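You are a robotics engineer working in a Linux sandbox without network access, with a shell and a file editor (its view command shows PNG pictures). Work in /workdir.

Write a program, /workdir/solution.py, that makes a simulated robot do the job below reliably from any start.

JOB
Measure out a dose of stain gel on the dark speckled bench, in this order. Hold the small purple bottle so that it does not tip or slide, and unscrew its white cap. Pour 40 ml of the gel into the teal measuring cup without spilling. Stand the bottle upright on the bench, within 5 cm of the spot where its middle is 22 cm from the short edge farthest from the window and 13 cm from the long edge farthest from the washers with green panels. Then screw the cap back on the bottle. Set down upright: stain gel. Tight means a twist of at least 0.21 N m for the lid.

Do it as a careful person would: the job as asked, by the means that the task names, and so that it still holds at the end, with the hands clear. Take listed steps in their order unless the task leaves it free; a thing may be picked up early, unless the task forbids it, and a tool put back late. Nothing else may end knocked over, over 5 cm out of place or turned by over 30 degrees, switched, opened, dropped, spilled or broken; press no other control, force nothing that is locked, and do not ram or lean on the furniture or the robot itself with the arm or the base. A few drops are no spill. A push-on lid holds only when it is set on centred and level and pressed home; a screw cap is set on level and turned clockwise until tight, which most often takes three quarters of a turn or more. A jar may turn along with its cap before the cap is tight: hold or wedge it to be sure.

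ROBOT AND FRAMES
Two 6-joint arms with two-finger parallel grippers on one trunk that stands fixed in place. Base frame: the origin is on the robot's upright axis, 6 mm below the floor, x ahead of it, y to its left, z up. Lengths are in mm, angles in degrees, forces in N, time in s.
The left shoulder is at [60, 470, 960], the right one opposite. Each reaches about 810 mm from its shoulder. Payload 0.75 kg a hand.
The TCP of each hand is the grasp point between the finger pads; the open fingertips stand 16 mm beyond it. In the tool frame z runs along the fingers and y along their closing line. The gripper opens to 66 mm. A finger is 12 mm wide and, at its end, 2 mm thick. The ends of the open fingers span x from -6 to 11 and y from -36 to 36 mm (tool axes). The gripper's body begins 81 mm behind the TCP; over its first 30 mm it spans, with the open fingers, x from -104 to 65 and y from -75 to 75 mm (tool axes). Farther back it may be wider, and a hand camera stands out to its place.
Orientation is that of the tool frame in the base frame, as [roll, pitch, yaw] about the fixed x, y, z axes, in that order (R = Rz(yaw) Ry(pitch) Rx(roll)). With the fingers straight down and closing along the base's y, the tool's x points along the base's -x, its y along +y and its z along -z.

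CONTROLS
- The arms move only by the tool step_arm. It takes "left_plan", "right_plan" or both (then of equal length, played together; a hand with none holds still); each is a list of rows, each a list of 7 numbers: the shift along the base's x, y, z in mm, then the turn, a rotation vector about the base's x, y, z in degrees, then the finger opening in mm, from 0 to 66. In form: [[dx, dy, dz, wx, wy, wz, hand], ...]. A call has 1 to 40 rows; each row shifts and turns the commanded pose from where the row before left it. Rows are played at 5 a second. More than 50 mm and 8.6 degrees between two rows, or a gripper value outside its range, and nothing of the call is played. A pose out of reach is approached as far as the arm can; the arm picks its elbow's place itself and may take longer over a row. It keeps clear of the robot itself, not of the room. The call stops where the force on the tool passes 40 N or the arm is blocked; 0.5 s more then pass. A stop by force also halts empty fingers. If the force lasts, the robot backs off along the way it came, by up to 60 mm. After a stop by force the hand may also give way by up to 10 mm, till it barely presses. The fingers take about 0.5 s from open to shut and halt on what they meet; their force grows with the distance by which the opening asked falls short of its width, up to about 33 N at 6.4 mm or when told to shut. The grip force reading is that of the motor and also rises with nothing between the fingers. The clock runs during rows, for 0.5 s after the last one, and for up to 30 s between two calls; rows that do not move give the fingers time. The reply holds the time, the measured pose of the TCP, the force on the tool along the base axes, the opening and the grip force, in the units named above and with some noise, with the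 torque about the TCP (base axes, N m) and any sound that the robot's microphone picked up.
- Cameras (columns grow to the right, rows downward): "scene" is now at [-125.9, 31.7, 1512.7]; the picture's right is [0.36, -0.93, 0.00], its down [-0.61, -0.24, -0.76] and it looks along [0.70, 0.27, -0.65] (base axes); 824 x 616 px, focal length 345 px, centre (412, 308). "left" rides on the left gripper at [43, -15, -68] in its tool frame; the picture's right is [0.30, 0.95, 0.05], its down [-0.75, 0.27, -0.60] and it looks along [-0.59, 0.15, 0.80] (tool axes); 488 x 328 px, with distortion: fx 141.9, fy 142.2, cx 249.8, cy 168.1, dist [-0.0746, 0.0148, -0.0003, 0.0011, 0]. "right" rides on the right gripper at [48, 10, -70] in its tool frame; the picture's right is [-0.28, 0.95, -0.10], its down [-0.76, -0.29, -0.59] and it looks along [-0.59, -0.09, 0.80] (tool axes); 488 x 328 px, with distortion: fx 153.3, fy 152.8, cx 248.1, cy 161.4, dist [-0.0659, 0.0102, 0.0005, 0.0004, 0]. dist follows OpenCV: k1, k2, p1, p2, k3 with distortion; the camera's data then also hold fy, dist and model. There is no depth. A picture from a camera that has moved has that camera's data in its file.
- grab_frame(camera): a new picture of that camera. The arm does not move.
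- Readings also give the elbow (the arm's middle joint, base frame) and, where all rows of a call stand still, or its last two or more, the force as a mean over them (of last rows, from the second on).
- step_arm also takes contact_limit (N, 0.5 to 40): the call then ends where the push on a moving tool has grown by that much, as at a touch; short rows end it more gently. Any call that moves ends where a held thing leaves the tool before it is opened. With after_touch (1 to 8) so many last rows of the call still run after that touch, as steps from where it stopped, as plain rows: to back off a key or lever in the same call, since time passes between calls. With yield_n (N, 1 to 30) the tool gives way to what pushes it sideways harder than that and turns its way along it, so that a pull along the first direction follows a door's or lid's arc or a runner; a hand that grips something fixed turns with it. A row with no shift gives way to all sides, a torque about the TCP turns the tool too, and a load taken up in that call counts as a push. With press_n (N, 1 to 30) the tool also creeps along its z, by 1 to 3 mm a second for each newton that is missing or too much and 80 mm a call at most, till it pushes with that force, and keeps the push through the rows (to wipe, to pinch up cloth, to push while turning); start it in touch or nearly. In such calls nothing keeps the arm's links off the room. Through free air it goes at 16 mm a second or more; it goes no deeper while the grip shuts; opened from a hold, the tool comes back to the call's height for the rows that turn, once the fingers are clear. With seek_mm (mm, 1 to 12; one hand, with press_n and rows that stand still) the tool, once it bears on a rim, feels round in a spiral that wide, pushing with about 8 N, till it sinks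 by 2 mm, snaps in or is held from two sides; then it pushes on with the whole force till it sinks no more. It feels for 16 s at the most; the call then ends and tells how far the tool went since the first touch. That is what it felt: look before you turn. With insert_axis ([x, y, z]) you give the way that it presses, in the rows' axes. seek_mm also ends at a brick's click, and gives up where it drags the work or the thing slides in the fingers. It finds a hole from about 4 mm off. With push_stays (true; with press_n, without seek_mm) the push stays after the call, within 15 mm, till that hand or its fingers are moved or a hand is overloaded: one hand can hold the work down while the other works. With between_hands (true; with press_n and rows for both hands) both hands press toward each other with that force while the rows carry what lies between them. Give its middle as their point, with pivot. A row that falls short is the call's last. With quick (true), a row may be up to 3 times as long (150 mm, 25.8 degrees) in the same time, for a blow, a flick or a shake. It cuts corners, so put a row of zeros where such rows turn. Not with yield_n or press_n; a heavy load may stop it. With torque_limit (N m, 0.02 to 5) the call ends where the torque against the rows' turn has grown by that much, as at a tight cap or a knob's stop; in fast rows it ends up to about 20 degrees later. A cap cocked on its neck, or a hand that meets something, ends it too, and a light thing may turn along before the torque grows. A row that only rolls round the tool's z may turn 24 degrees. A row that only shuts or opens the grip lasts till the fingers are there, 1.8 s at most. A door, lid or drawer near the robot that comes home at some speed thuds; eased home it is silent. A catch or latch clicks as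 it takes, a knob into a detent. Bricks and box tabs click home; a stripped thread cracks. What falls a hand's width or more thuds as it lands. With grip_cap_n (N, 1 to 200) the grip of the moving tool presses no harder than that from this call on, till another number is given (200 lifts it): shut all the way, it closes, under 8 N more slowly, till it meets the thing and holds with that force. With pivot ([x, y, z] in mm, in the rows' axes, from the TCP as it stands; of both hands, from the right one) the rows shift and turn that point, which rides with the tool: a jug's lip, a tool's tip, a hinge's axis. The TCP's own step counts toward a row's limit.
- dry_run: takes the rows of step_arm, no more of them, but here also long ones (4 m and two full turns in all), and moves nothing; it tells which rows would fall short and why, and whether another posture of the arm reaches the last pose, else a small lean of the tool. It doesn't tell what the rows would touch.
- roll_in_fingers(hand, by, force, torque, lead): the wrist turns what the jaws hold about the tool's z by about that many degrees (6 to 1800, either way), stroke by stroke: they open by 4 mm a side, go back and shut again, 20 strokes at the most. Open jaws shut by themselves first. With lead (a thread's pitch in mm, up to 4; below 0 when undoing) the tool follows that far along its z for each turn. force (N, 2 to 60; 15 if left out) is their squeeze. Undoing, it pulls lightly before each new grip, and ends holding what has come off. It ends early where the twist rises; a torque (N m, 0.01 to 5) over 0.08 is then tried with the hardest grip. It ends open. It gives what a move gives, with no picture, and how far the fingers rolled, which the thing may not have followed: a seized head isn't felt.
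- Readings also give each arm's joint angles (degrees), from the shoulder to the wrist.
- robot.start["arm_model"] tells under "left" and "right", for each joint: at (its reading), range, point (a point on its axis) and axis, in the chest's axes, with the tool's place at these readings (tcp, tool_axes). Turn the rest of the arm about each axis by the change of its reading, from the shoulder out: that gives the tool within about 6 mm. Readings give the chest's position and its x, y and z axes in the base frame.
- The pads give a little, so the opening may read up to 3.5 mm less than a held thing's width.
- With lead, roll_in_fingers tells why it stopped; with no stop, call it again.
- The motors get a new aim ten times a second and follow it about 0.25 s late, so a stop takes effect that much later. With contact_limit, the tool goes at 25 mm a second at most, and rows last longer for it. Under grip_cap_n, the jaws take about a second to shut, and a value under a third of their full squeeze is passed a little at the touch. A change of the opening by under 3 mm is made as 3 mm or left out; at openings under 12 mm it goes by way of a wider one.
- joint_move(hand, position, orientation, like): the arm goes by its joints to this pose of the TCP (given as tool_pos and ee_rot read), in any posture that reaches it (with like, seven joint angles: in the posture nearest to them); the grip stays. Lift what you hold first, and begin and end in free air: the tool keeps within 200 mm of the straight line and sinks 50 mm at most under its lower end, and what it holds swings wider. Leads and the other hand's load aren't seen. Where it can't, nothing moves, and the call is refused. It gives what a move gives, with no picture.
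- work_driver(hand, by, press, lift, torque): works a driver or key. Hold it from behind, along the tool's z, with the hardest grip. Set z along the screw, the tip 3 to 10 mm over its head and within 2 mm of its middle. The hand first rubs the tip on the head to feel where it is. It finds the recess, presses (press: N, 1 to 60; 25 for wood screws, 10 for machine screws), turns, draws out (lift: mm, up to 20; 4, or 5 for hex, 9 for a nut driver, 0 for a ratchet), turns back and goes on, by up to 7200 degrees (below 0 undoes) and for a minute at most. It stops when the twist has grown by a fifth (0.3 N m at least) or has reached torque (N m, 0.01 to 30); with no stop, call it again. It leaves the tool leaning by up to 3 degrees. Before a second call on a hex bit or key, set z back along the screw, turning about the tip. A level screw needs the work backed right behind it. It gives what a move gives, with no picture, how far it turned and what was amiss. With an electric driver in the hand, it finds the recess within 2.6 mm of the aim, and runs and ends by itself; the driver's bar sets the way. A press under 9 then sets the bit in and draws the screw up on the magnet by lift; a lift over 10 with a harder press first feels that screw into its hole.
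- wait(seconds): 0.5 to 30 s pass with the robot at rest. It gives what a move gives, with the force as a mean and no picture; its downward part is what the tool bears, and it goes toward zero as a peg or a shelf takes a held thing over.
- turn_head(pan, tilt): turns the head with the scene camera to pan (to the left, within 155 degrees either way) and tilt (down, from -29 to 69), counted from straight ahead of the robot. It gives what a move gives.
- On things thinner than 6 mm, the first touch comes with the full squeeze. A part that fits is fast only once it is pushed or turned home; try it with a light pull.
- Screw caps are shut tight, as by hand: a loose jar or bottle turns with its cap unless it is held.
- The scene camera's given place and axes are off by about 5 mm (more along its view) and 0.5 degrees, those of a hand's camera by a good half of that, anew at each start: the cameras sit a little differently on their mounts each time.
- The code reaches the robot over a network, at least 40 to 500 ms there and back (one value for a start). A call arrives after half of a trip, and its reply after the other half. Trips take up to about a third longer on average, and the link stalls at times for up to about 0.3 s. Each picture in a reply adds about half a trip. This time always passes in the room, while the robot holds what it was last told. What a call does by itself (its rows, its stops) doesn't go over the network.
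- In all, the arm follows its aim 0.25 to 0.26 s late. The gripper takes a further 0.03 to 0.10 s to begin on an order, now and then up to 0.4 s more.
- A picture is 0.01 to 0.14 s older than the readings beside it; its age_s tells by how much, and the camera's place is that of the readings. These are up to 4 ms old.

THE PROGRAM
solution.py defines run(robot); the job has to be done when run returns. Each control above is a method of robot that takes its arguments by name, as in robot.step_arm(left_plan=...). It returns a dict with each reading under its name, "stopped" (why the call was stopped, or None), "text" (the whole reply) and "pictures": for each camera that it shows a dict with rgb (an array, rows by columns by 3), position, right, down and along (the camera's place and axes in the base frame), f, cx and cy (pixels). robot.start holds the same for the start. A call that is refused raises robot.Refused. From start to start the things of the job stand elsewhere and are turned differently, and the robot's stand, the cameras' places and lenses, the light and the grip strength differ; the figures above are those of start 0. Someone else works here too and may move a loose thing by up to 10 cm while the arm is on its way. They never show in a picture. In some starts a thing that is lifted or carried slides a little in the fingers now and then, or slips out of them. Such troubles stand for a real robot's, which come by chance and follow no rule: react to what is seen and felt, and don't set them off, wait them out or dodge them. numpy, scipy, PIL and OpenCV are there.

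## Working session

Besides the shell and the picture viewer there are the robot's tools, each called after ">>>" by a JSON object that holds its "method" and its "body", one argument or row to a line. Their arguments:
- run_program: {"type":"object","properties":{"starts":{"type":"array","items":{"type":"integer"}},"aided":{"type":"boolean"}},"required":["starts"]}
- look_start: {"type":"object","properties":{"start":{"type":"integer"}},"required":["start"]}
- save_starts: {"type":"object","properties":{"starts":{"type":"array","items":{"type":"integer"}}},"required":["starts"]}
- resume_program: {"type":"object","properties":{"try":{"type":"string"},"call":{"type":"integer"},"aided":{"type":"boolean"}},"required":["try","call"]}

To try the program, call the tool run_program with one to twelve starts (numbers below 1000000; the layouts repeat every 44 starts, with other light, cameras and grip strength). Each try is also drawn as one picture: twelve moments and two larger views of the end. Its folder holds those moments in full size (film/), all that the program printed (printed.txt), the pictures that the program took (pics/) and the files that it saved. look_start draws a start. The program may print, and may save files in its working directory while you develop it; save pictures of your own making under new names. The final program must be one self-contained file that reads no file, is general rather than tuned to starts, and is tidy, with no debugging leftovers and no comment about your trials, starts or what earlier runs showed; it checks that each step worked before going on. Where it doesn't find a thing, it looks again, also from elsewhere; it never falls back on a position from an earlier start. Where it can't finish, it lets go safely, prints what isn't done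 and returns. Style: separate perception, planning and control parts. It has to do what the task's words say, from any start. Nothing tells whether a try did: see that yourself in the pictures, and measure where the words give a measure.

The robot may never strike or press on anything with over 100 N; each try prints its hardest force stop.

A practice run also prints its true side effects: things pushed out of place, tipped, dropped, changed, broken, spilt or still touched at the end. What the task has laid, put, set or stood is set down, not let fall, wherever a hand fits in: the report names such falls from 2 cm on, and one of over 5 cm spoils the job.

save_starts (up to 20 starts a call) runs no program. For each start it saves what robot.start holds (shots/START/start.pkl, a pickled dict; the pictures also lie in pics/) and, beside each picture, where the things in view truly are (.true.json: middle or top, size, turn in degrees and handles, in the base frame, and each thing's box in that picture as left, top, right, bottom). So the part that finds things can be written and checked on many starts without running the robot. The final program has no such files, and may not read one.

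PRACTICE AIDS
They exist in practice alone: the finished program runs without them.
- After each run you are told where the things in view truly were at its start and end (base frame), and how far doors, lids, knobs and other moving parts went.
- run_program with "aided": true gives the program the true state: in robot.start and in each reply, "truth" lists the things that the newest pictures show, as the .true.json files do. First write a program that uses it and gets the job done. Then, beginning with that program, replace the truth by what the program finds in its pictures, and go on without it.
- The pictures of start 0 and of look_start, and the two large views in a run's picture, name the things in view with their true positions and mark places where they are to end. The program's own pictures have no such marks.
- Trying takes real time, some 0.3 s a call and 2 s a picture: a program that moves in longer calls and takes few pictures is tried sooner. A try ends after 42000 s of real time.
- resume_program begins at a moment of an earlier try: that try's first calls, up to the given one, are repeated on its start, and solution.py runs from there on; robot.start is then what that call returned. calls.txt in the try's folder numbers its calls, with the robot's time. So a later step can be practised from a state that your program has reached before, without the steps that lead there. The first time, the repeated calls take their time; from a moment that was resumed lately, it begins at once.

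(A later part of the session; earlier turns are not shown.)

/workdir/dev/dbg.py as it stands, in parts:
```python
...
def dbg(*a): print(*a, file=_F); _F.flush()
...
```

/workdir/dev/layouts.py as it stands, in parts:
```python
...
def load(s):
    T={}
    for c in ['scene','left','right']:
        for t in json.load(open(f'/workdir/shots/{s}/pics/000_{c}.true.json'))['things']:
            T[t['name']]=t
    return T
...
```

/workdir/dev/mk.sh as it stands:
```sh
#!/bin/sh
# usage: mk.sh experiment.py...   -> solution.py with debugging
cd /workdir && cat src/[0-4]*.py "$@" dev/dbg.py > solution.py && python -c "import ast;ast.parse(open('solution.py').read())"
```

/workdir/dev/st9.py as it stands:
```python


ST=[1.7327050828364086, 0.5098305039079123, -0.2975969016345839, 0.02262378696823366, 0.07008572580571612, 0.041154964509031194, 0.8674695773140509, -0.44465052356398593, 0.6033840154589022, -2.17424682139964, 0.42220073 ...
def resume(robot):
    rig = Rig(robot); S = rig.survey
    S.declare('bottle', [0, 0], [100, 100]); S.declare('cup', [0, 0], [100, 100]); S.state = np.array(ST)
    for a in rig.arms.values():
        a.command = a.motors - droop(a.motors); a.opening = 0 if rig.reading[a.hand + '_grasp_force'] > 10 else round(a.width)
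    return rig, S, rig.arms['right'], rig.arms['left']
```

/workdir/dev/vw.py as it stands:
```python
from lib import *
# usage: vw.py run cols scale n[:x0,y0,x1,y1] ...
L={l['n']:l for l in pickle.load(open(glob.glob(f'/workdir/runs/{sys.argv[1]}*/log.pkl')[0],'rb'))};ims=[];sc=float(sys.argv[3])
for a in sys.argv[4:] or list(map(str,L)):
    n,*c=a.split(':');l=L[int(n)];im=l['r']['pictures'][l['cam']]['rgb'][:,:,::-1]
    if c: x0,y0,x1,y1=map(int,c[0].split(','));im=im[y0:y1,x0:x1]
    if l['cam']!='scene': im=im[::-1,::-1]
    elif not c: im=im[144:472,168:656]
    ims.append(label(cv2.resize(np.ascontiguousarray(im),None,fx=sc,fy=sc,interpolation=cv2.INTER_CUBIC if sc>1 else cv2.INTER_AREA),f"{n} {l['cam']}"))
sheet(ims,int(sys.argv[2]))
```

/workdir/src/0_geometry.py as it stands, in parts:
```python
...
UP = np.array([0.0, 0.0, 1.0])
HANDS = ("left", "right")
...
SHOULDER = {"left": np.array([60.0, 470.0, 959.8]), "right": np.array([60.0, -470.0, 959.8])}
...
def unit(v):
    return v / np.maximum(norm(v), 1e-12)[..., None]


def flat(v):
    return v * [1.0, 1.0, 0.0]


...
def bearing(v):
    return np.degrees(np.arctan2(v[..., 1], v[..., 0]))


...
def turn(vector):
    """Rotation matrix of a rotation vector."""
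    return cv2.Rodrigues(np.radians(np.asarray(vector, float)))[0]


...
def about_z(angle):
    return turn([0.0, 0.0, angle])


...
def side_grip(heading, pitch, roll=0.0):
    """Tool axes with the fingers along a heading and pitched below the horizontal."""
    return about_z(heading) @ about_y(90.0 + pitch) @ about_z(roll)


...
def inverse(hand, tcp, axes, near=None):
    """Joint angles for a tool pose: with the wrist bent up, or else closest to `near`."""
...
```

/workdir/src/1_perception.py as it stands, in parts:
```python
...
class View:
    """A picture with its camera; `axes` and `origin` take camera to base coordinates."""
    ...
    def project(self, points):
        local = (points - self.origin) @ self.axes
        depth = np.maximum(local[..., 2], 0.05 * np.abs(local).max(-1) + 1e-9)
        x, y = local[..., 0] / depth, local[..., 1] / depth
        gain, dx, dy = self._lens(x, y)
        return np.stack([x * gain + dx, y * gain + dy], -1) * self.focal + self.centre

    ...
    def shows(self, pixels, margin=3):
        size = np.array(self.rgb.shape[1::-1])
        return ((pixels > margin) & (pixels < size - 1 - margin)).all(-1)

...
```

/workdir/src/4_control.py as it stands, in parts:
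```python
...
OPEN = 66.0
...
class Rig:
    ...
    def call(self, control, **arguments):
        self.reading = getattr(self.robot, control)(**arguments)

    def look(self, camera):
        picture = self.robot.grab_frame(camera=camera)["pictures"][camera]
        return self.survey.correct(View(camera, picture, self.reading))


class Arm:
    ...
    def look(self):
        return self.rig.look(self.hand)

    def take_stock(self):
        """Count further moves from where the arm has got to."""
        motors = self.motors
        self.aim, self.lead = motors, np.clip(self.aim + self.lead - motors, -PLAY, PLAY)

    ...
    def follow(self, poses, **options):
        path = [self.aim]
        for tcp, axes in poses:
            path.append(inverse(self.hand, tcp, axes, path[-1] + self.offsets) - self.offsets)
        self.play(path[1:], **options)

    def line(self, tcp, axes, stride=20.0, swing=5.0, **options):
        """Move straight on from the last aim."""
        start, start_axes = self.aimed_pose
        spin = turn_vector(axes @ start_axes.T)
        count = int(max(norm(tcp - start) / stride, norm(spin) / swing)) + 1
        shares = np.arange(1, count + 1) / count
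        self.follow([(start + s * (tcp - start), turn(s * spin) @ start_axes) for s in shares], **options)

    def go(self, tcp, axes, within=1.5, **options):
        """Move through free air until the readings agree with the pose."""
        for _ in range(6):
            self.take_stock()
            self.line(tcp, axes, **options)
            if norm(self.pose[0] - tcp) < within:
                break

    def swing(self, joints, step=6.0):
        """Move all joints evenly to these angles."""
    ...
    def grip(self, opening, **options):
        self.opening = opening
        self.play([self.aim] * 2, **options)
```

>>> {"method": "resume_program", "body": {
  "try": "009_start0",
  "call": 124,
  "aided": true
}}

```text
start 0: the program ran to its end; ended at 249 s after 74 calls; force stops 0; side effects: stain bottle tipped; spilled 41 ml or g; stain bottle is still touched; stain bottle/cap is still touched; something was spilt; picture: runs/010_start0/film.png
truly, at the start (base frame, mm): stain gel bottle middle [497.0, -44.0, 950.0], turned 31.0 degrees; measuring cup middle [635.0, -12.0, 923.0], turned -123.0 degrees; folding bench top top [1213.0, 114.0, 886.0], turned -4.0 degrees; lid middle [497.0, -44.0, 1006.0], turned 31.0 degrees; yellow cleaning cloth middle [442.0, 165.0, 887.0], its own corners [[515.0, 57.0, 888.0], [534.0, 253.0, 887.0], [376.0, 270.0, 887.0], [357.0, 74.0, 887.0]], 100% lying open; dolly peg middle [421.0, 321.0, 897.0], turned -9.0 degrees; dolly peg middle [425.0, 347.0, 897.0], turned -9.0 degrees; dolly peg middle [429.0, 373.0, 897.0], turned -9.0 degrees; detergent pod middle [598.0, 166.0, 899.0], turned -30.0 degrees; dolly peg middle [524.0, 305.0, 897.0], turned 171.0 degrees; dolly peg middle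 [433.0, 398.0, 897.0], turned -9.0 degrees; peg tray middle [481.0, 365.0, 903.0], turned -9.0 degrees; dolly peg middle [528.0, 331.0, 897.0], turned 171.0 degrees
truly, at the end (base frame, mm): stain gel bottle middle [565.0, 41.0, 986.0], turned 4.0 degrees; measuring cup middle [638.0, -13.0, 923.0], turned -120.0 degrees; folding bench top top [1213.0, 114.0, 886.0], turned -4.0 degrees; lid middle [555.0, 48.0, 1037.0], turned -53.0 degrees; pod tub middle [658.0, 161.0, 908.0], turned -31.0 degrees; detergent pod middle [629.0, 208.0, 899.0], turned -34.0 degrees; yellow cleaning cloth middle [442.0, 165.0, 887.0], its own corners [[515.0, 57.0, 888.0], [534.0, 253.0, 887.0], [376.0, 270.0, 887.0], [357.0, 74.0, 887.0]], 100% lying open; dolly peg middle [524.0, 305.0, 897.0], turned 171.0 degrees; dolly peg middle [528.0, 331.0, 897.0], turned 171.0 degrees; dolly peg middle [532.0, 356.0, 897.0], turned 171.0 degrees; opened detergent bottle middle [764.0, 308.0, 985.0], turned 20.0 degrees; dolly peg middle [421.0, 321.0, 897.0], turned -9.0 degrees; lid middle [764.0, 308.0, 1076.0], turned 20.0 degrees; sponge middle [889.0, 115.0, 902.0]; peg tray middle [481.0, 365.0, 903.0], turned -9.0 degrees; dolly peg middle [536.0, 382.0, 897.0], turned 171.0 degrees
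truly, parts that move: spray bottle trigger turns from 0 (shut) to 20 (open) degrees: -0 at the start, -0 to -0 on the way, -0 at the end
```

```bash
cd /workdir; cat > dev/sh.sh <<'EOF'
#!/bin/sh
# compact view of dbg.txt
sed -e 's/ er=.*M=\[[^]]*\]//' -e "s/, '')/)/g" -e 's/\.0,/,/g' -e 's/\.0\]/]/g' -e 's/  */ /g' -e "s/np.float64//g" -e 's/array//g' -e 's/\[ /[/g' /workdir/runs/$1*/dbg.txt
EOF
chmod +x dev/sh.sh; dev/sh.sh 010 | grep -v "step1 " | sed -e "s/('mea', \[635, -12.*//" -e 's/ q=\[[^]]*\]//' | cut -c1-150
```

```text
 #8 look left ('sta', [498, -48, 951], 34, 3) ('lid', [498, -51, 1010], -140, 3) 
 #9 step2 t=192.0 l p=[493.3 -45.9 1012. ] e=[-0.5 0.1 3. ] w=23.4 g=33.2 
 #10 look left ('sta', [497, -47, 951], 34, 3) ('lid', [497, -50, 1010], -141, 3) 
 #12 look left ('sta', [497, -47, 951], 34, 3) ('lid', [496, -50, 1012], -141, 4) 
 #13 look right ('sta', [497, -47, 951], 34, 3) ('lid', [496, -50, 1012], -141, 4) 
 #14 step3 t=195.6 l p=[493.1 -46.2 1022.7] e=[-0.7 -0.2 -0.3] w=23.4 g=33.4 
 #15 look left ('sta', [497, -47, 951], 34, 3) ('lid', [496, -51, 1022], -140, 3) 
 #16 look right ('sta', [497, -47, 951], 34, 3) ('lid', [496, -51, 1022], -140, 3) 
 #17 step7 t=198.3 l p=[491. -46.3 1043.6] e=[-2.8 -0.3 -5.4] w=23.4 g=32.9 
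 #18 look left ('sta', [497, -47, 951], 34, 3) ('lid', [494, -51, 1042], -141, 4) 
 #19 look right ('sta', [497, -47, 951], 34, 3) ('lid', [494, -51, 1042], -141, 4) 
 #20 step7 t=201.1 l p=[481.4 70.8 1071.7] e=[-1.7 -2.7 2.7] w=23.4 g=33.2 
 #21 step32 t=208.2 l p=[549.3 51.6 1038.9] e=[2.3 2.6 2.1] w=23.4 g=33.3 
 #22 look left ('sta', [497, -47, 951], 34, 3) ('lid', [555, 48, 1037], -52, 71) 
cup (([628.1, -8.8, 887.9]), (0.8065990631026824))
 #23 step2 t=209.9 r p=[492.1 -41.9 953.9] e=[-1.5 1.6 0.1] w=65.9 g=0.1 
 #24 look right ('sta', [497, -43, 950], 34, 0) ('lid', [555, 48, 1037], -52, 72) 
 #25 step2 t=212.3 r p=[492.4 -41.9 954.4] e=[-1.2 1.6 0.6] w=41.3 g=33.4 
 #26 look right ('sta', [498, -43, 950], 33, 0) ('lid', [555, 48, 1037], -52, 72) 
bottle [493.4 -39.6 887.5] 0.4317787808553929 [-60.7 -0.1 -8. ]
cup (([628.2, -8.9, 887.1]), (0.7157528459994003))
 #27 step7 t=214.9 r p=[493.6 -41.6 1007.2] e=[1.1 0.3 2.8] w=41.3 g=32.6 
 #28 look right ('sta', [499, -42, 1003], 33, 0) ('lid', [555, 48, 1037], -52, 72) 
 #29 step6 t=217.2 r p=[557.8 41.3 1007. ] e=[-0.6 -6.8 3. ] w=40.6 g=30.5 
 #31 step14 t=221.7 r p=[579.5 35.6 983. ] e=[-0.6 6.3 6. ] w=40.0 g=28.8 
 #33 step2 t=223.8 r p=[580.2 29.1 970.8] e=[0.6 -0.6 -5.9] w=40.0 g=28.5 
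 #34 look right ('sta', [576, 27, 965], -7, 70) ('lid', [555, 48, 1037], -52, 71) 
 #35 look left ('sta', [576, 27, 965], -7, 70) ('lid', [555, 48, 1037], -52, 71) 
 #36 step2 t=225.5 r p=[580.1 29.3 971.2] e=[0.7 -0.6 -6.6] w=40.0 g=28.2 
 #37 look right ('sta', [575, 28, 967], -7, 72) ('lid', [555, 48, 1037], -52, 71) 
 #38 look left ('sta', [575, 28, 967], -7, 72) ('lid', [555, 48, 1037], -52, 71) 
 #39 look scene ('sta', [575, 28, 967], -7, 72) ('lid', [555, 48, 1037], -53, 71) 
 #40 step2 t=227.6 r p=[579.9 29.8 974.4] e=[0.6 -0.3 -4.5] w=40.0 g=29.1 
 #41 look right ('sta', [575, 28, 970], -6, 75) ('lid', [555, 48, 1037], -53, 71) 
 #42 look left ('sta', [575, 28, 970], -6, 75) ('lid', [555, 48, 1037], -53, 71) 
 #43 step2 t=229.3 r p=[578.6 30.3 975.9] e=[-0.1 -0.2 -4.5] w=40.0 g=28.3 
 #44 look right ('sta', [574, 29, 972], -5, 78) ('lid', [555, 48, 1037], -53, 71) 
 #45 look left ('sta', [574, 29, 972], -5, 78) ('lid', [555, 48, 1037], -53, 71) 
 #46 look scene ('sta', [574, 29, 972], -5, 78) ('lid', [555, 48, 1037], -53, 71) 
 #47 step2 t=231.4 r p=[577.8 31.6 978.7] e=[-0.1 0.4 -3. ] w=40.0 g=28.4 
 #48 look right ('sta', [573, 30, 976], -4, 80) ('lid', [555, 48, 1037], -53, 71) 
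 #49 look left ('sta', [573, 30, 976], -4, 80) ('lid', [555, 48, 1037], -53, 71) 
 #50 step2 t=233.1 r p=[577.6 31.5 981. ] e=[0.4 -0.4 -2.3] w=40.0 g=29.6 
 #51 look right ('sta', [573, 30, 979], -3, 83) ('lid', [555, 48, 1037], -53, 71) 
 #52 look left ('sta', [573, 30, 979], -3, 83) ('lid', [555, 48, 1037], -53, 71) 
 #53 look scene ('sta', [573, 30, 979], -3, 83) ('lid', [555, 48, 1037], -53, 71) 
 #54 step2 t=235.3 r p=[577.2 32.2 982.9] e=[0.4 -0. -1.9] w=40.0 g=28.9 
 #55 look right ('sta', [572, 31, 981], -2, 85) ('lid', [555, 48, 1037], -53, 71) 
 #56 look left ('sta', [572, 31, 981], -2, 85) ('lid', [555, 48, 1037], -53, 71) 
 #57 step2 t=237.0 r p=[577.1 32.1 984.3] e=[0.6 -0.3 -2.2] w=40.0 g=29.0 
 #58 look right ('sta', [572, 31, 983], 0, 88) ('lid', [555, 48, 1037], -53, 71) 
 #59 look left ('sta', [572, 31, 983], 0, 88) ('lid', [555, 48, 1037], -53, 71) 
 #60 look scene ('sta', [572, 31, 983], 0, 88) ('lid', [555, 48, 1037], -53, 71) 
 #61 step2 t=239.0 r p=[576.6 32.5 986. ] e=[0.1 0.2 -3.2] w=40.0 g=29.0 
 #62 look right ('sta', [572, 31, 985], 2, 91) ('lid', [555, 48, 1037], -53, 71) 
 #63 look left ('sta', [572, 31, 985], 2, 91) ('lid', [555, 48, 1037], -53, 71) 
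 #64 step2 t=240.7 r p=[577.2 33. 989.3] e=[0.4 0.8 -3.8] w=40.0 g=28.7 
 #65 look right ('sta', [572, 32, 990], 4, 94) ('lid', [555, 48, 1037], -53, 71) 
 #66 look left ('sta', [572, 32, 990], 4, 94) ('lid', [555, 48, 1037], -53, 71) 
 #67 look scene ('sta', [572, 32, 990], 4, 94) ('lid', [555, 48, 1037], -53, 71) 
 #68 step2 t=242.8 r p=[577.9 32.1 991.4] e=[0.7 0.3 -5.5] w=40.0 g=28.8 
 #69 look right ('sta', [573, 31, 993], 6, 96) ('lid', [555, 48, 1037], -53, 71) 
 #70 look left ('sta', [573, 31, 993], 7, 96) ('lid', [555, 48, 1037], -53, 71) 
 #71 step20 t=248.1 r p=[563.2 47.7 995.8] e=[4.8 -0.5 -8.1] w=39.7 g=28.1 
 #72 look right ('sta', [565, 41, 986], 4, 47) ('lid', [555, 48, 1037], -53, 71) ('mea', [638, -13, 923], -120, 0)
 #73 look left ('sta', [565, 41, 986], 4, 47) ('lid', [555, 48, 1037], -53, 71) ('mea', [638, -13, 923], -120, 0)
 #74 look scene ('sta', [565, 41, 986], 4, 47) ('lid', [555, 48, 1037], -53, 71) ('mea', [638, -13, 923], -120, 0)
```

View /workdir/runs/010_start0/film.png

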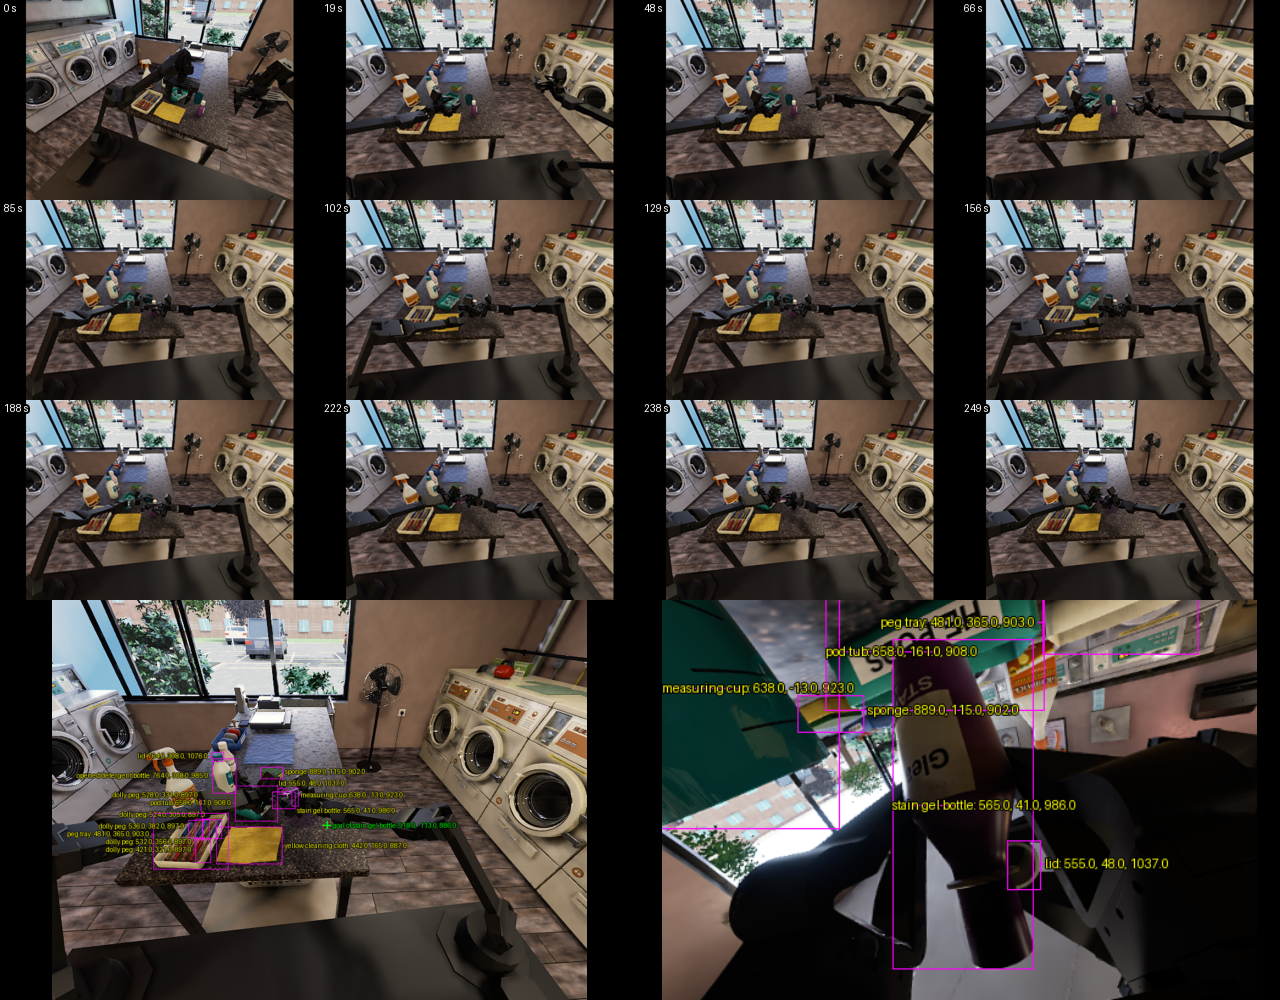

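```bash
cd /workdir/dev; rm /tmp/a.png; python vw.py 010 3 1.0 10 15 18 19 22 26 28 57 58 69 70 73
```

```text
Traceback (most recent call last):
  File "/workdir/dev/vw.py", line 5, in <module>
    n,*c=a.split(':');l=L[int(n)];im=l['r']['pictures'][l['cam']]['rgb'][:,:,::-1]
                        ~^^^^^^^^
KeyError: 57
```

View /tmp/a.png

```text
The path /tmp/a.png does not exist. Please provide a valid path.
```

```bash
cd /workdir/dev; python vw.py 010 3 1.0 10 15 18 19 22 26 28 59 58 69 70 73
```

```text
(no output)
```

View /tmp/a.png

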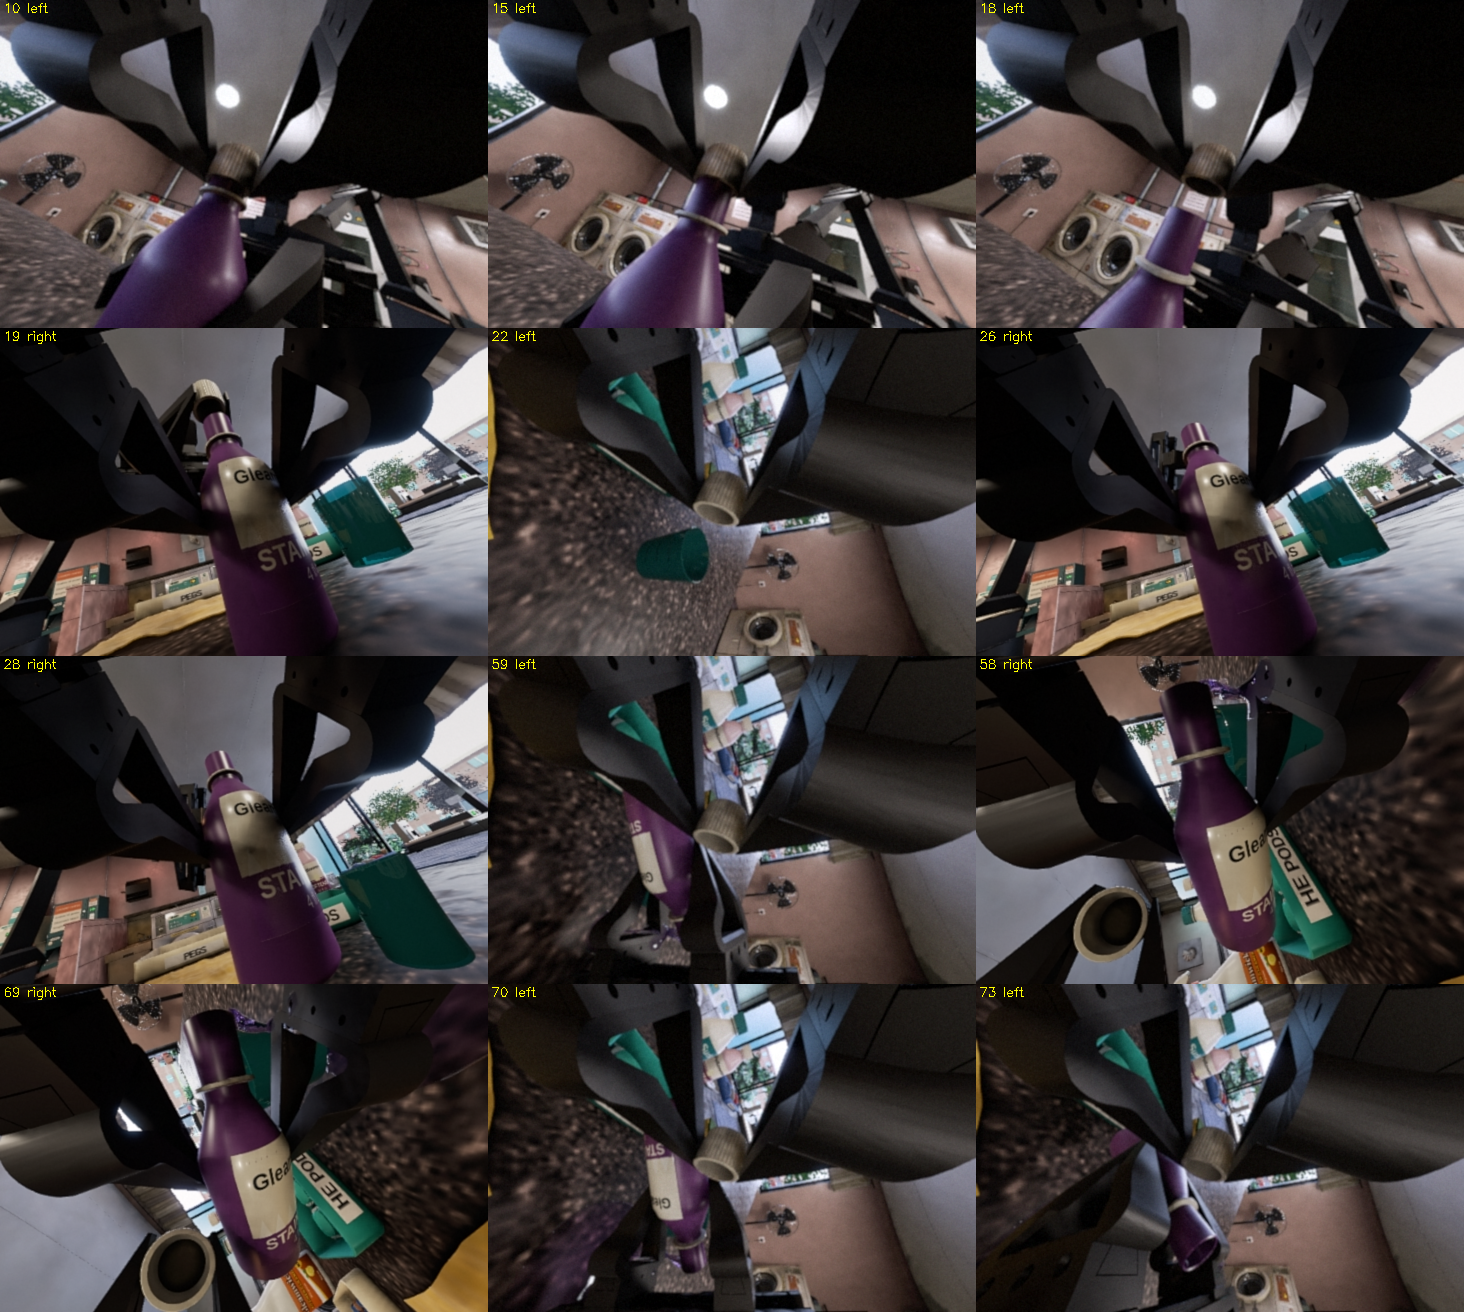

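```bash
cd /workdir/dev; cat > a10.py <<'EOF'
from lib import *
for h in HANDS:
    M=[]
    for s in range(44):
        d=pickle.load(open(f'../shots/{s}/start.pkl','rb'));v=View(h,d['pictures'][h],d);v.origin,v.axes=v.mount;lo=[]
        for az in (-55,-40,-25,0,25,40,55):
            el=np.radians(np.arange(-20,60,1.));a=np.radians(az);D=np.c_[np.sin(el),np.cos(el)*np.sin(a),np.cos(el)*np.cos(a)]
            ok=v.shows(v.project(v.origin+100*D));lo.append(np.degrees(el[ok].max()) if ok.any() else -99)
        M.append(np.r_[v.origin,v.focal[0],lo])
    M=np.array(M);print(h,M.min(0),np.median(M,0),M.max(0),sep='\n')
M=pickle.load(open('../runs/010_start0/mov.pkl','rb'))
for m in M[:14]: print(m['n'],m['h'],m['rows'],m['q'].round(),(m['q']-m['cmd']).round(1),m['lead'])
EOF
python a10.py
```

```text
left
[ 42.6 -19.9 -73.7 117.5 -99.  -12.   -6.    3.    9.   10.   -4. ]
[ 50.3 -12.9 -70.2 150.4 -16.    1.    6.   13.5  18.   18.   10. ]
[ 55.1  -8.2 -67.1 226.2  22.   34.   41.   46.   45.   42.   35. ]
right
[ 45.2   7.4 -75.2 114.4   1.   11.   11.    5.   -3.   -9.  -99. ]
[ 51.8  12.  -71.8 146.8   9.   19.   18.   14.    7.    2.  -14. ]
[ 56.7  19.2 -69.2 229.1  34.   41.   45.   45.   39.   31.   17. ]
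2 left 1 [-38.  44.  69.  79. -49. -70.] [ 0.2  1.3  0.3 -0.1 -0.  -0.3] [-0.1  1.  -0.3  0.3  0.3  0.2]
3 left 1 [-38.  44.  69.  79. -50. -70.] [ 0.3  3.4 -0.4  0.4  0.1 -0.4] [-0.1 -1.   0.1 -0.3 -0.3  0.2]
4 left 1 [-38.  43.  69.  79. -50. -70.] [ 0.4  4.  -0.7  0.6 -0.6 -0.7] [-0.1 -1.   0.3 -0.3  0.3  0.2]
5 left 1 [-38.  43.  69.  79. -49. -70.] [ 0.4  3.9 -0.9  0.6 -0.5 -0.5] [-0.1 -1.   0.3 -0.3  0.3  0.2]
6 left 1 [-38.  43.  70.  79. -49. -70.] [ 0.3  2.2 -0.8  0.4  0.2 -0.5] [-0.1  0.6  0.3 -0.2 -0.3 -0.2]
7 left 1 [-38.  43.  70.  79. -50. -70.] [ 0.1  1.8 -0.1  0.3  0.  -0.6] [ 0.1  1.  -0.3  0.2 -0.3  0.2]
9 left 2 [-38.  43.  69.  79. -50. -70.] [ 0.2  1.9 -0.3  0.3 -0.  -0.6] [ 0.1  1.  -0.3  0.2 -0.3  0.2]
11 left 1 [-38.  42.  69.  80. -50. -71.] [ 0.5  3.8 -0.   0.5 -0.7 -0.3] [-0.1 -1.  -0.3  0.3  0.3 -0.2]
14 left 3 [-38.  42.  69.  80. -49. -72.] [ 0.4  3.8 -0.  -0.1 -0.3  0.1] [-0.1 -1.  -0.3  0.3  0.3 -0.2]
17 left 7 [-38.  40.  68.  83. -48. -76.] [ 0.2  3.8  1.  -0.9 -0.3  0.9] [-0.1 -1.  -0.3  0.3  0.3 -0.2]
20 left 7 [-27.  25.  89.  84. -60. -70.] [-0.2  3.5 -0.1 -0.5  0.4  0.5] [ 0.1 -1.   0.3  0.3 -0.3  0.2]
21 left 32 [ -44.   24.   83. -131.  -11.   54.] [ 0.4  2.4  1.1  4.4  0.5 -4.7] [-0.1  0.2 -0.3 -0.3  0.3  0.2]
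23 right 2 [ 34.  32.  98. -57. -45.  42.] [ 0.2  1.4 -0.  -0.1  0.1  0.3] [0. 0. 0. 0. 0. 0.]
25 right 2 [ 34.  32.  98. -57. -45.  41.] [ 0.2  1.4 -0.1  0.  -0.  -0. ] [0. 0. 0. 0. 0. 0.]
```

```bash
cd /workdir; cat > dev/e6.py <<'EOF'

def run(robot):
    rig, S, A, B = resume(robot); t0 = time.time()
    p, R = B.pose; y = bearing(R[:, 2]); R = side_grip(y, 5); c = np.array([493.8, -47., 1009.])
    B.go(c, R, stride=10, within=2.5); B.grip(0); B.take_stock()
    B.line(c + 45 * UP, R, stride=5)
    C = np.array([628.2, -8.9, S.height])
    B.go(c + 50 * UP - 150 * unit(flat(R[:, 2])), R, within=10)
    R2 = side_grip(-42, 12); B.swing(inverse('left', C + 110 * UP - 190 * unit(flat(R2[:, 2])), R2))
    A.grip(OPEN); A.grip(0)
    p, R = A.pose; lip = np.array([-60.7, -0.1, -8.])
    A.take_stock(); A.line(p + 50 * UP, R, stride=8)
    yaw = bearing(C - SHOULDER['right']) + 10; f = about_z(yaw)[:, 0]; side = np.cross(f, UP)
    def pose(t):
        R = turn(f * t) @ side_grip(yaw, 10)
        R = turn(-side * 10 * min(t / 60, 1)) @ R
        z = np.interp(t, [0, 45, 60, 75, 90, 120], [178, 140, 125, 112, 102, 99])
        return C + z * UP - np.interp(t, [0, 45, 70], [90, 15, 5]) * side - R @ lip, R
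    def peek(az, roll, pitch, dist):
        R = side_grip(yaw, pitch, roll); d = R @ unit(np.array([-.14, np.sin(np.radians(az)), np.cos(np.radians(az))]))
        return C + 18 * UP - dist * d - R @ [48, 10, -70], R
    A.go(*pose(0), within=8)
    A.follow([pose(t) for t in np.arange(4, 61, 4)]); A.go(*pose(60), within=3); dbg('READY', rig.n, time.time() - t0)
    A.look(); B.look()
    for t in (68, 72, 75, 78, 81, 84, 87):
        A.line(*pose(t), swing=2); rig.call('wait', seconds=1.0); A.look(); dbg('tilt', t, time.time() - t0)
        if t in (78, 87): B.look()
    rig.look('scene')
    for k in range(3): rig.call('wait', seconds=3.0); A.look(); dbg('wait', time.time() - t0)
    A.follow([pose(t) for t in np.arange(85, 64, -5)]); A.look(); B.look()
    A.line(pose(65)[0] + 50 * UP, pose(65)[1])
    for args in ((-42, 65, 22, 190), (-48, 70, 25, 175), (-52, 75, 32, 175)):
        A.go(*peek(*args), within=10); A.look(); dbg('peek', time.time() - t0)
    B.look(); rig.look('scene')
EOF
dev/mk.sh dev/st9.py dev/e6.py
```

```text
(no output)
```

>>> {"method": "resume_program", "body": {
  "try": "009_start0",
  "call": 124,
  "aided": true
}}

```text
start 0: the program ran to its end; ended at 256 s after 59 calls; force stops 0; side effects: stain bottle tipped; stain bottle is still touched; stain bottle/cap is still touched; picture: runs/011_start0/film.png
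truly, at the start (base frame, mm): stain gel bottle middle [497.0, -44.0, 950.0], turned 31.0 degrees; measuring cup middle [635.0, -12.0, 923.0], turned -123.0 degrees; folding bench top top [1213.0, 114.0, 886.0], turned -4.0 degrees; lid middle [497.0, -44.0, 1006.0], turned 31.0 degrees; yellow cleaning cloth middle [442.0, 165.0, 887.0], its own corners [[515.0, 57.0, 888.0], [534.0, 253.0, 887.0], [376.0, 270.0, 887.0], [357.0, 74.0, 887.0]], 100% lying open; dolly peg middle [421.0, 321.0, 897.0], turned -9.0 degrees; dolly peg middle [425.0, 347.0, 897.0], turned -9.0 degrees; dolly peg middle [429.0, 373.0, 897.0], turned -9.0 degrees; detergent pod middle [598.0, 166.0, 899.0], turned -30.0 degrees; dolly peg middle [524.0, 305.0, 897.0], turned 171.0 degrees; dolly peg middle [433.0, 398.0, 897.0], turned -9.0 degrees; peg tray middle [481.0, 365.0, 903.0], turned -9.0 degrees; dolly peg middle [528.0, 331.0, 897.0], turned 171.0 degrees
truly, at the end (base frame, mm): stain gel bottle middle [596.0, -7.0, 1039.0], turned 17.0 degrees; measuring cup middle [635.0, -12.0, 923.0], turned -123.0 degrees; folding bench top top [1213.0, 114.0, 886.0], turned -4.0 degrees; lid middle [496.0, 116.0, 1002.0], turned -98.0 degrees; yellow cleaning cloth middle [442.0, 165.0, 887.0], its own corners [[515.0, 57.0, 888.0], [534.0, 253.0, 887.0], [376.0, 270.0, 887.0], [357.0, 74.0, 887.0]], 100% lying open; detergent pod middle [639.0, 139.0, 899.0], turned -27.0 degrees; detergent pod middle [629.0, 208.0, 899.0], turned -34.0 degrees; pod tub middle [658.0, 161.0, 908.0], turned -31.0 degrees; detergent pod middle [691.0, 113.0, 899.0], turned -28.0 degrees; detergent pod middle [673.0, 178.0, 899.0], turned -33.0 degrees; dolly peg middle [421.0, 321.0, 897.0],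 turned -9.0 degrees; detergent pod middle [719.0, 157.0, 899.0], turned -27.0 degrees; dolly peg middle [532.0, 356.0, 897.0], turned 171.0 degrees; dolly peg middle [425.0, 347.0, 897.0], turned -9.0 degrees; peg tray middle [481.0, 365.0, 903.0], turned -9.0 degrees; dolly peg middle [429.0, 373.0, 897.0], turned -9.0 degrees
"_plan": self.rows(path[first:first + 40])}, **options)
    ~~~~~~~~~~~~~^^^^^^^^^^^^^^^^^^^^^^^^^^^^^^^^^^^^^^^^^^^^^^^^^^^^^^^^^^^^^^^^^^^^^^^^^^^^^^^^^^^
  File "solution.py", line 713, in _call
    r = self.reading = getattr(self.robot, control)(**a); self.n = getattr(self, 'n', 1) + 1
                       ~~~~~~~~~~~~~~~~~~~~~~~~~~~~^^^^^
           ~~~~~~~~~~~~^^
Refused: row 1 steps farther than a row can; nothing moved
```

```bash
cd /workdir; dev/sh.sh 011 | grep -v "step1 " | sed -e "s/('lid'[^)]*)//" -e 's/ w=.* q=/ q=/' | cut -c1-130 | sed -n '/READY/,/Traceback/p' | grep -v "look left\|look scene"; cd dev; rm /tmp/a.png; python vw.py 011 4 0.8
```

```text
READY 18 62.91708517074585
 #19 look right ('sta', [580, 26, 979], 27, 61)  ('mea', [635, -12, 923], -123, 0)
 #21 step4 t=214.8 r p=[576. 27.8 984.5] e=[-0.6 0.7 1.8] q=[39. 44. 67. -73. -21. 138.] 
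 #23 look right ('sta', [580, 28, 982], 32, 69)  ('mea', [635, -12, 923], -123, 0)
tilt 68 72.61407589912415
 #24 step3 t=218.2 r p=[576.1 28.4 985.3] e=[-0.5 0.4 2. ] q=[39. 44. 67. -72. -21. 141.] 
 #26 look right ('sta', [580, 29, 983], 34, 73)  ('mea', [635, -12, 923], -123, 0)
tilt 72 106.8326313495636
 #27 step2 t=221.3 r p=[576.4 29.5 983. ] e=[0.1 0.4 -0.6] q=[39. 44. 67. -71. -22. 143.] 
 #29 look right ('sta', [580, 30, 981], 36, 76)  ('mea', [635, -12, 923], -123, 0)
tilt 75 114.63342094421387
 #30 step2 t=224.6 r p=[576.3 30.9 985.6] e=[0.3 0.9 0.8] q=[39. 44. 66. -69. -22. 144.] 
 #32 look right ('sta', [580, 31, 983], 39, 79)  ('mea', [635, -12, 923], -123, 0)
tilt 78 122.34977388381958
 #34 step2 t=228.0 r p=[575.7 31.5 987. ] e=[-0.3 0.7 1.2] q=[39. 44. 67. -68. -22. 147.] 
 #36 look right ('sta', [580, 32, 985], 42, 82)  ('mea', [635, -12, 923], -123, 0)
tilt 81 172.92110419273376
 #37 step2 t=231.2 r p=[576.1 31.5 988.4] e=[0.1 0. 1.4] q=[39. 44. 67. -67. -23. 148.] 
 #39 look right ('sta', [580, 32, 987], 44, 85)  ('mea', [635, -12, 923], -123, 0)
tilt 84 217.87839770317078
 #40 step2 t=234.3 r p=[575.9 32.6 989.5] e=[-0.3 0.6 1.4] q=[39. 44. 66. -66. -23. 150.] 
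 #42 look right ('sta', [580, 33, 988], 46, 87)  ('mea', [635, -12, 923], -123, 0)
tilt 87 225.50024890899658
 #46 look right ('sta', [580, 33, 988], 46, 87)  ('mea', [635, -12, 923], -123, 0)
wait 237.8663249015808
 #48 look right ('sta', [580, 33, 988], 46, 87)  ('mea', [635, -12, 923], -123, 0)
wait 246.7722840309143
 #50 look right ('sta', [580, 33, 988], 46, 87)  ('mea', [635, -12, 923], -123, 0)
wait 255.42987847328186
 #51 step5 t=250.8 r p=[576.5 27.6 975.1] e=[0.1 0.9 -7.4] q=[39. 44. 67. -74. -20. 137.] 
 #52 look right ('sta', [580, 28, 972], 29, 66)  ('mea', [635, -12, 923], -123, 0)
 #54 step3 t=252.7 r p=[575.6 27.6 1020.8] e=[-0.7 0.9 -11.7] q=[39. 41. 63. -97. -20. 160.] 
 #55 step3 t=253.8 r p=[582. 13.8 1027.5] e=[-9.6 20. -9.3] q=[38. 39. 64. -112. -18. 175.] ['right hand out of reach, approached 
 #56 step2 t=254.7 r p=[586.1 5.4 1030.1] e=[-5.5 11.6 -6.6] q=[38. 38. 65. -113. -16. 176.] ['right hand out of reach, approached
 #57 step2 t=255.8 r p=[592.4 -7. 1042. ] e=[0.8 -0.8 5.2] q=[38. 36. 67. -112. -12. 175.] ['right hand out of reach, approached a
 #58 look right ('sta', [596, -7, 1039], 17, 63)  ('mea', [635, -12, 923], -123, 0)
peek 325.9708445072174
Traceback (most recent call last):
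```

View /tmp/a.png

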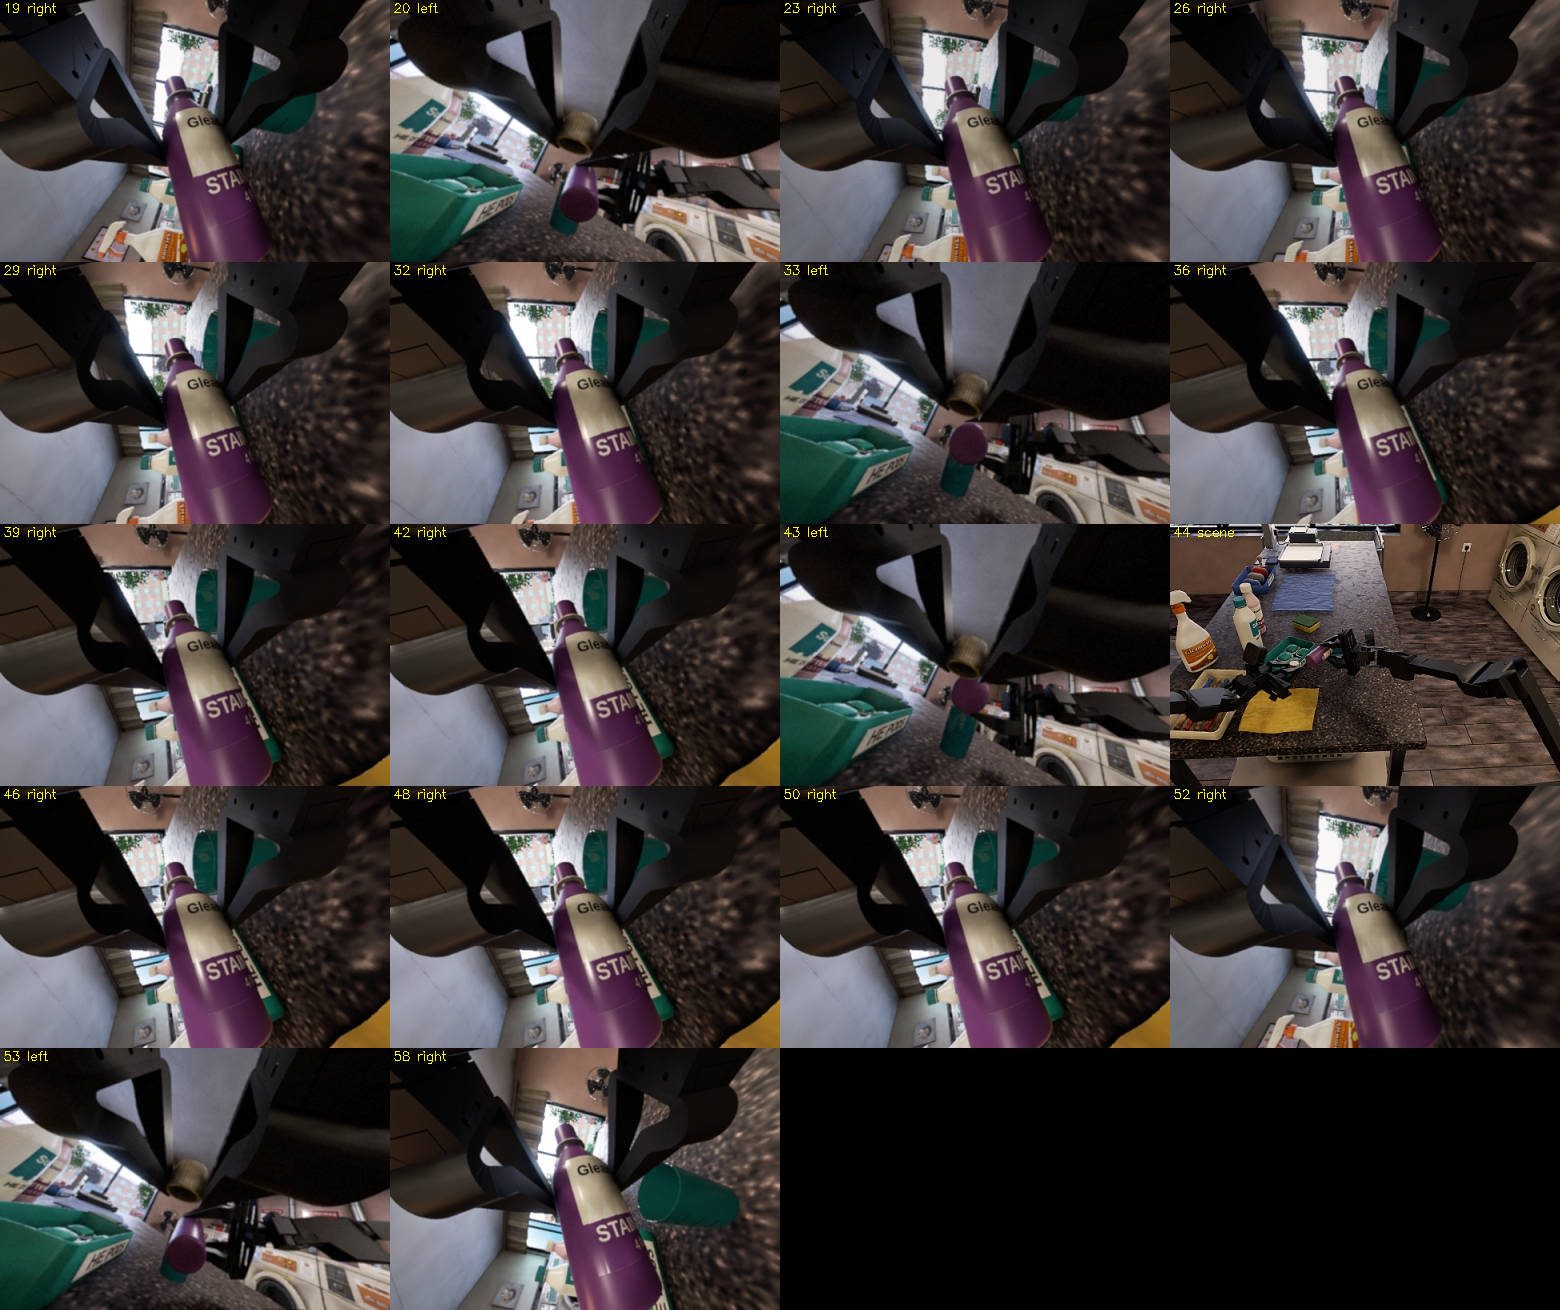

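```bash
cd /workdir/dev; c=190,165,310,285; python vw.py 011 6 2.2 $(for n in 23 26 29 32 36 39 42 46 48 50; do echo $n:$c; done) 43:205,10,325,130 58:75,45,195,165; cp /tmp/a.png /tmp/b.png; python vw.py 011 3 6 33:230,25,300,100 43:230,25,300,100 58:75,65,215,155; python - <<'EOF'
import cv2,numpy as np
a=cv2.imread('/tmp/a.png');b=cv2.imread('/tmp/b.png')
a=np.hstack([a[:,:420],a[:,840:1260],a[:,1680:]]);a=np.clip(a*2.2,0,255).astype(np.uint8)
a=cv2.resize(a,(b.shape[1],a.shape[0]*b.shape[1]//a.shape[1]));cv2.imwrite('/tmp/a.png',np.vstack([b,a]))
EOF
```

```text
(no output)
```

View /tmp/a.png

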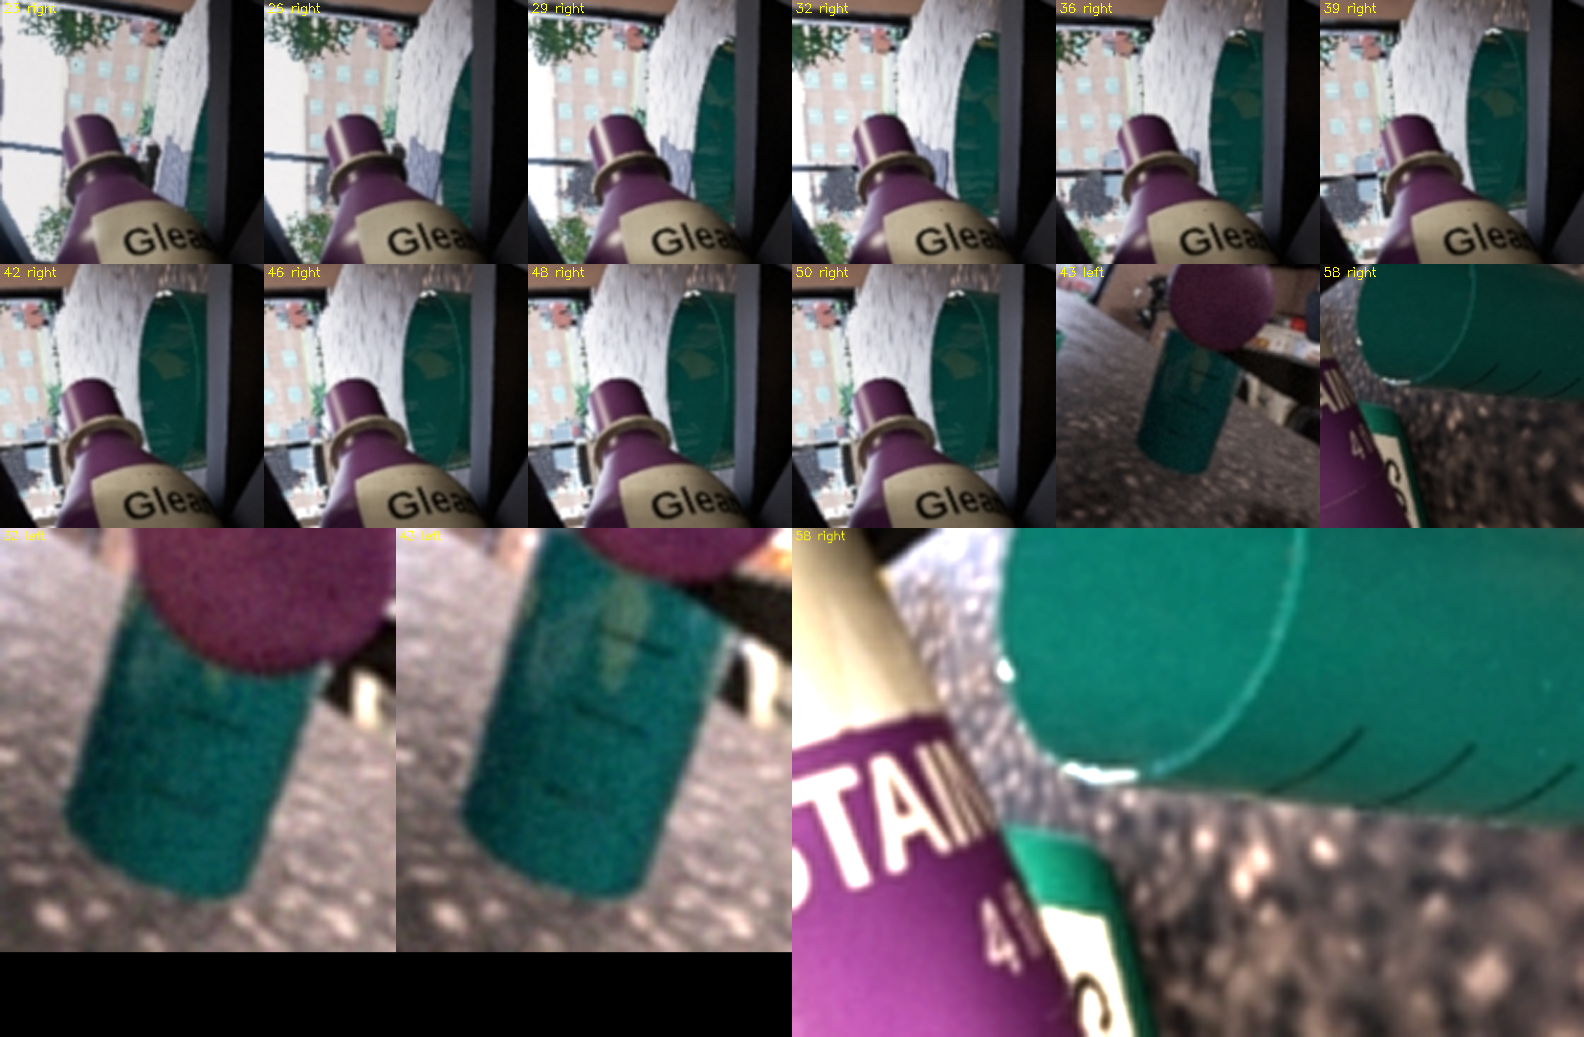

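```bash
cd /workdir/dev; c=150,200,310,328; python vw.py 010 6 1.6 $(for n in 34 37 41 44 48 51 55 58 62 65 69 72; do echo $n:$c; done); cp /tmp/a.png /tmp/b.png;  c=230,0,488,150; python vw.py 010 6 0.992 $(for n in 35 38 42 45 49 52 56 59 63 66 70 73; do echo $n:$c; done); python - <<'EOF'
import cv2,numpy as np
a=cv2.imread('/tmp/a.png');b=cv2.imread('/tmp/b.png')
cv2.imwrite('/tmp/a.png',(255*(np.vstack([b,a])/255.)**.65).astype(np.uint8))
EOF
```

```text
(no output)
```

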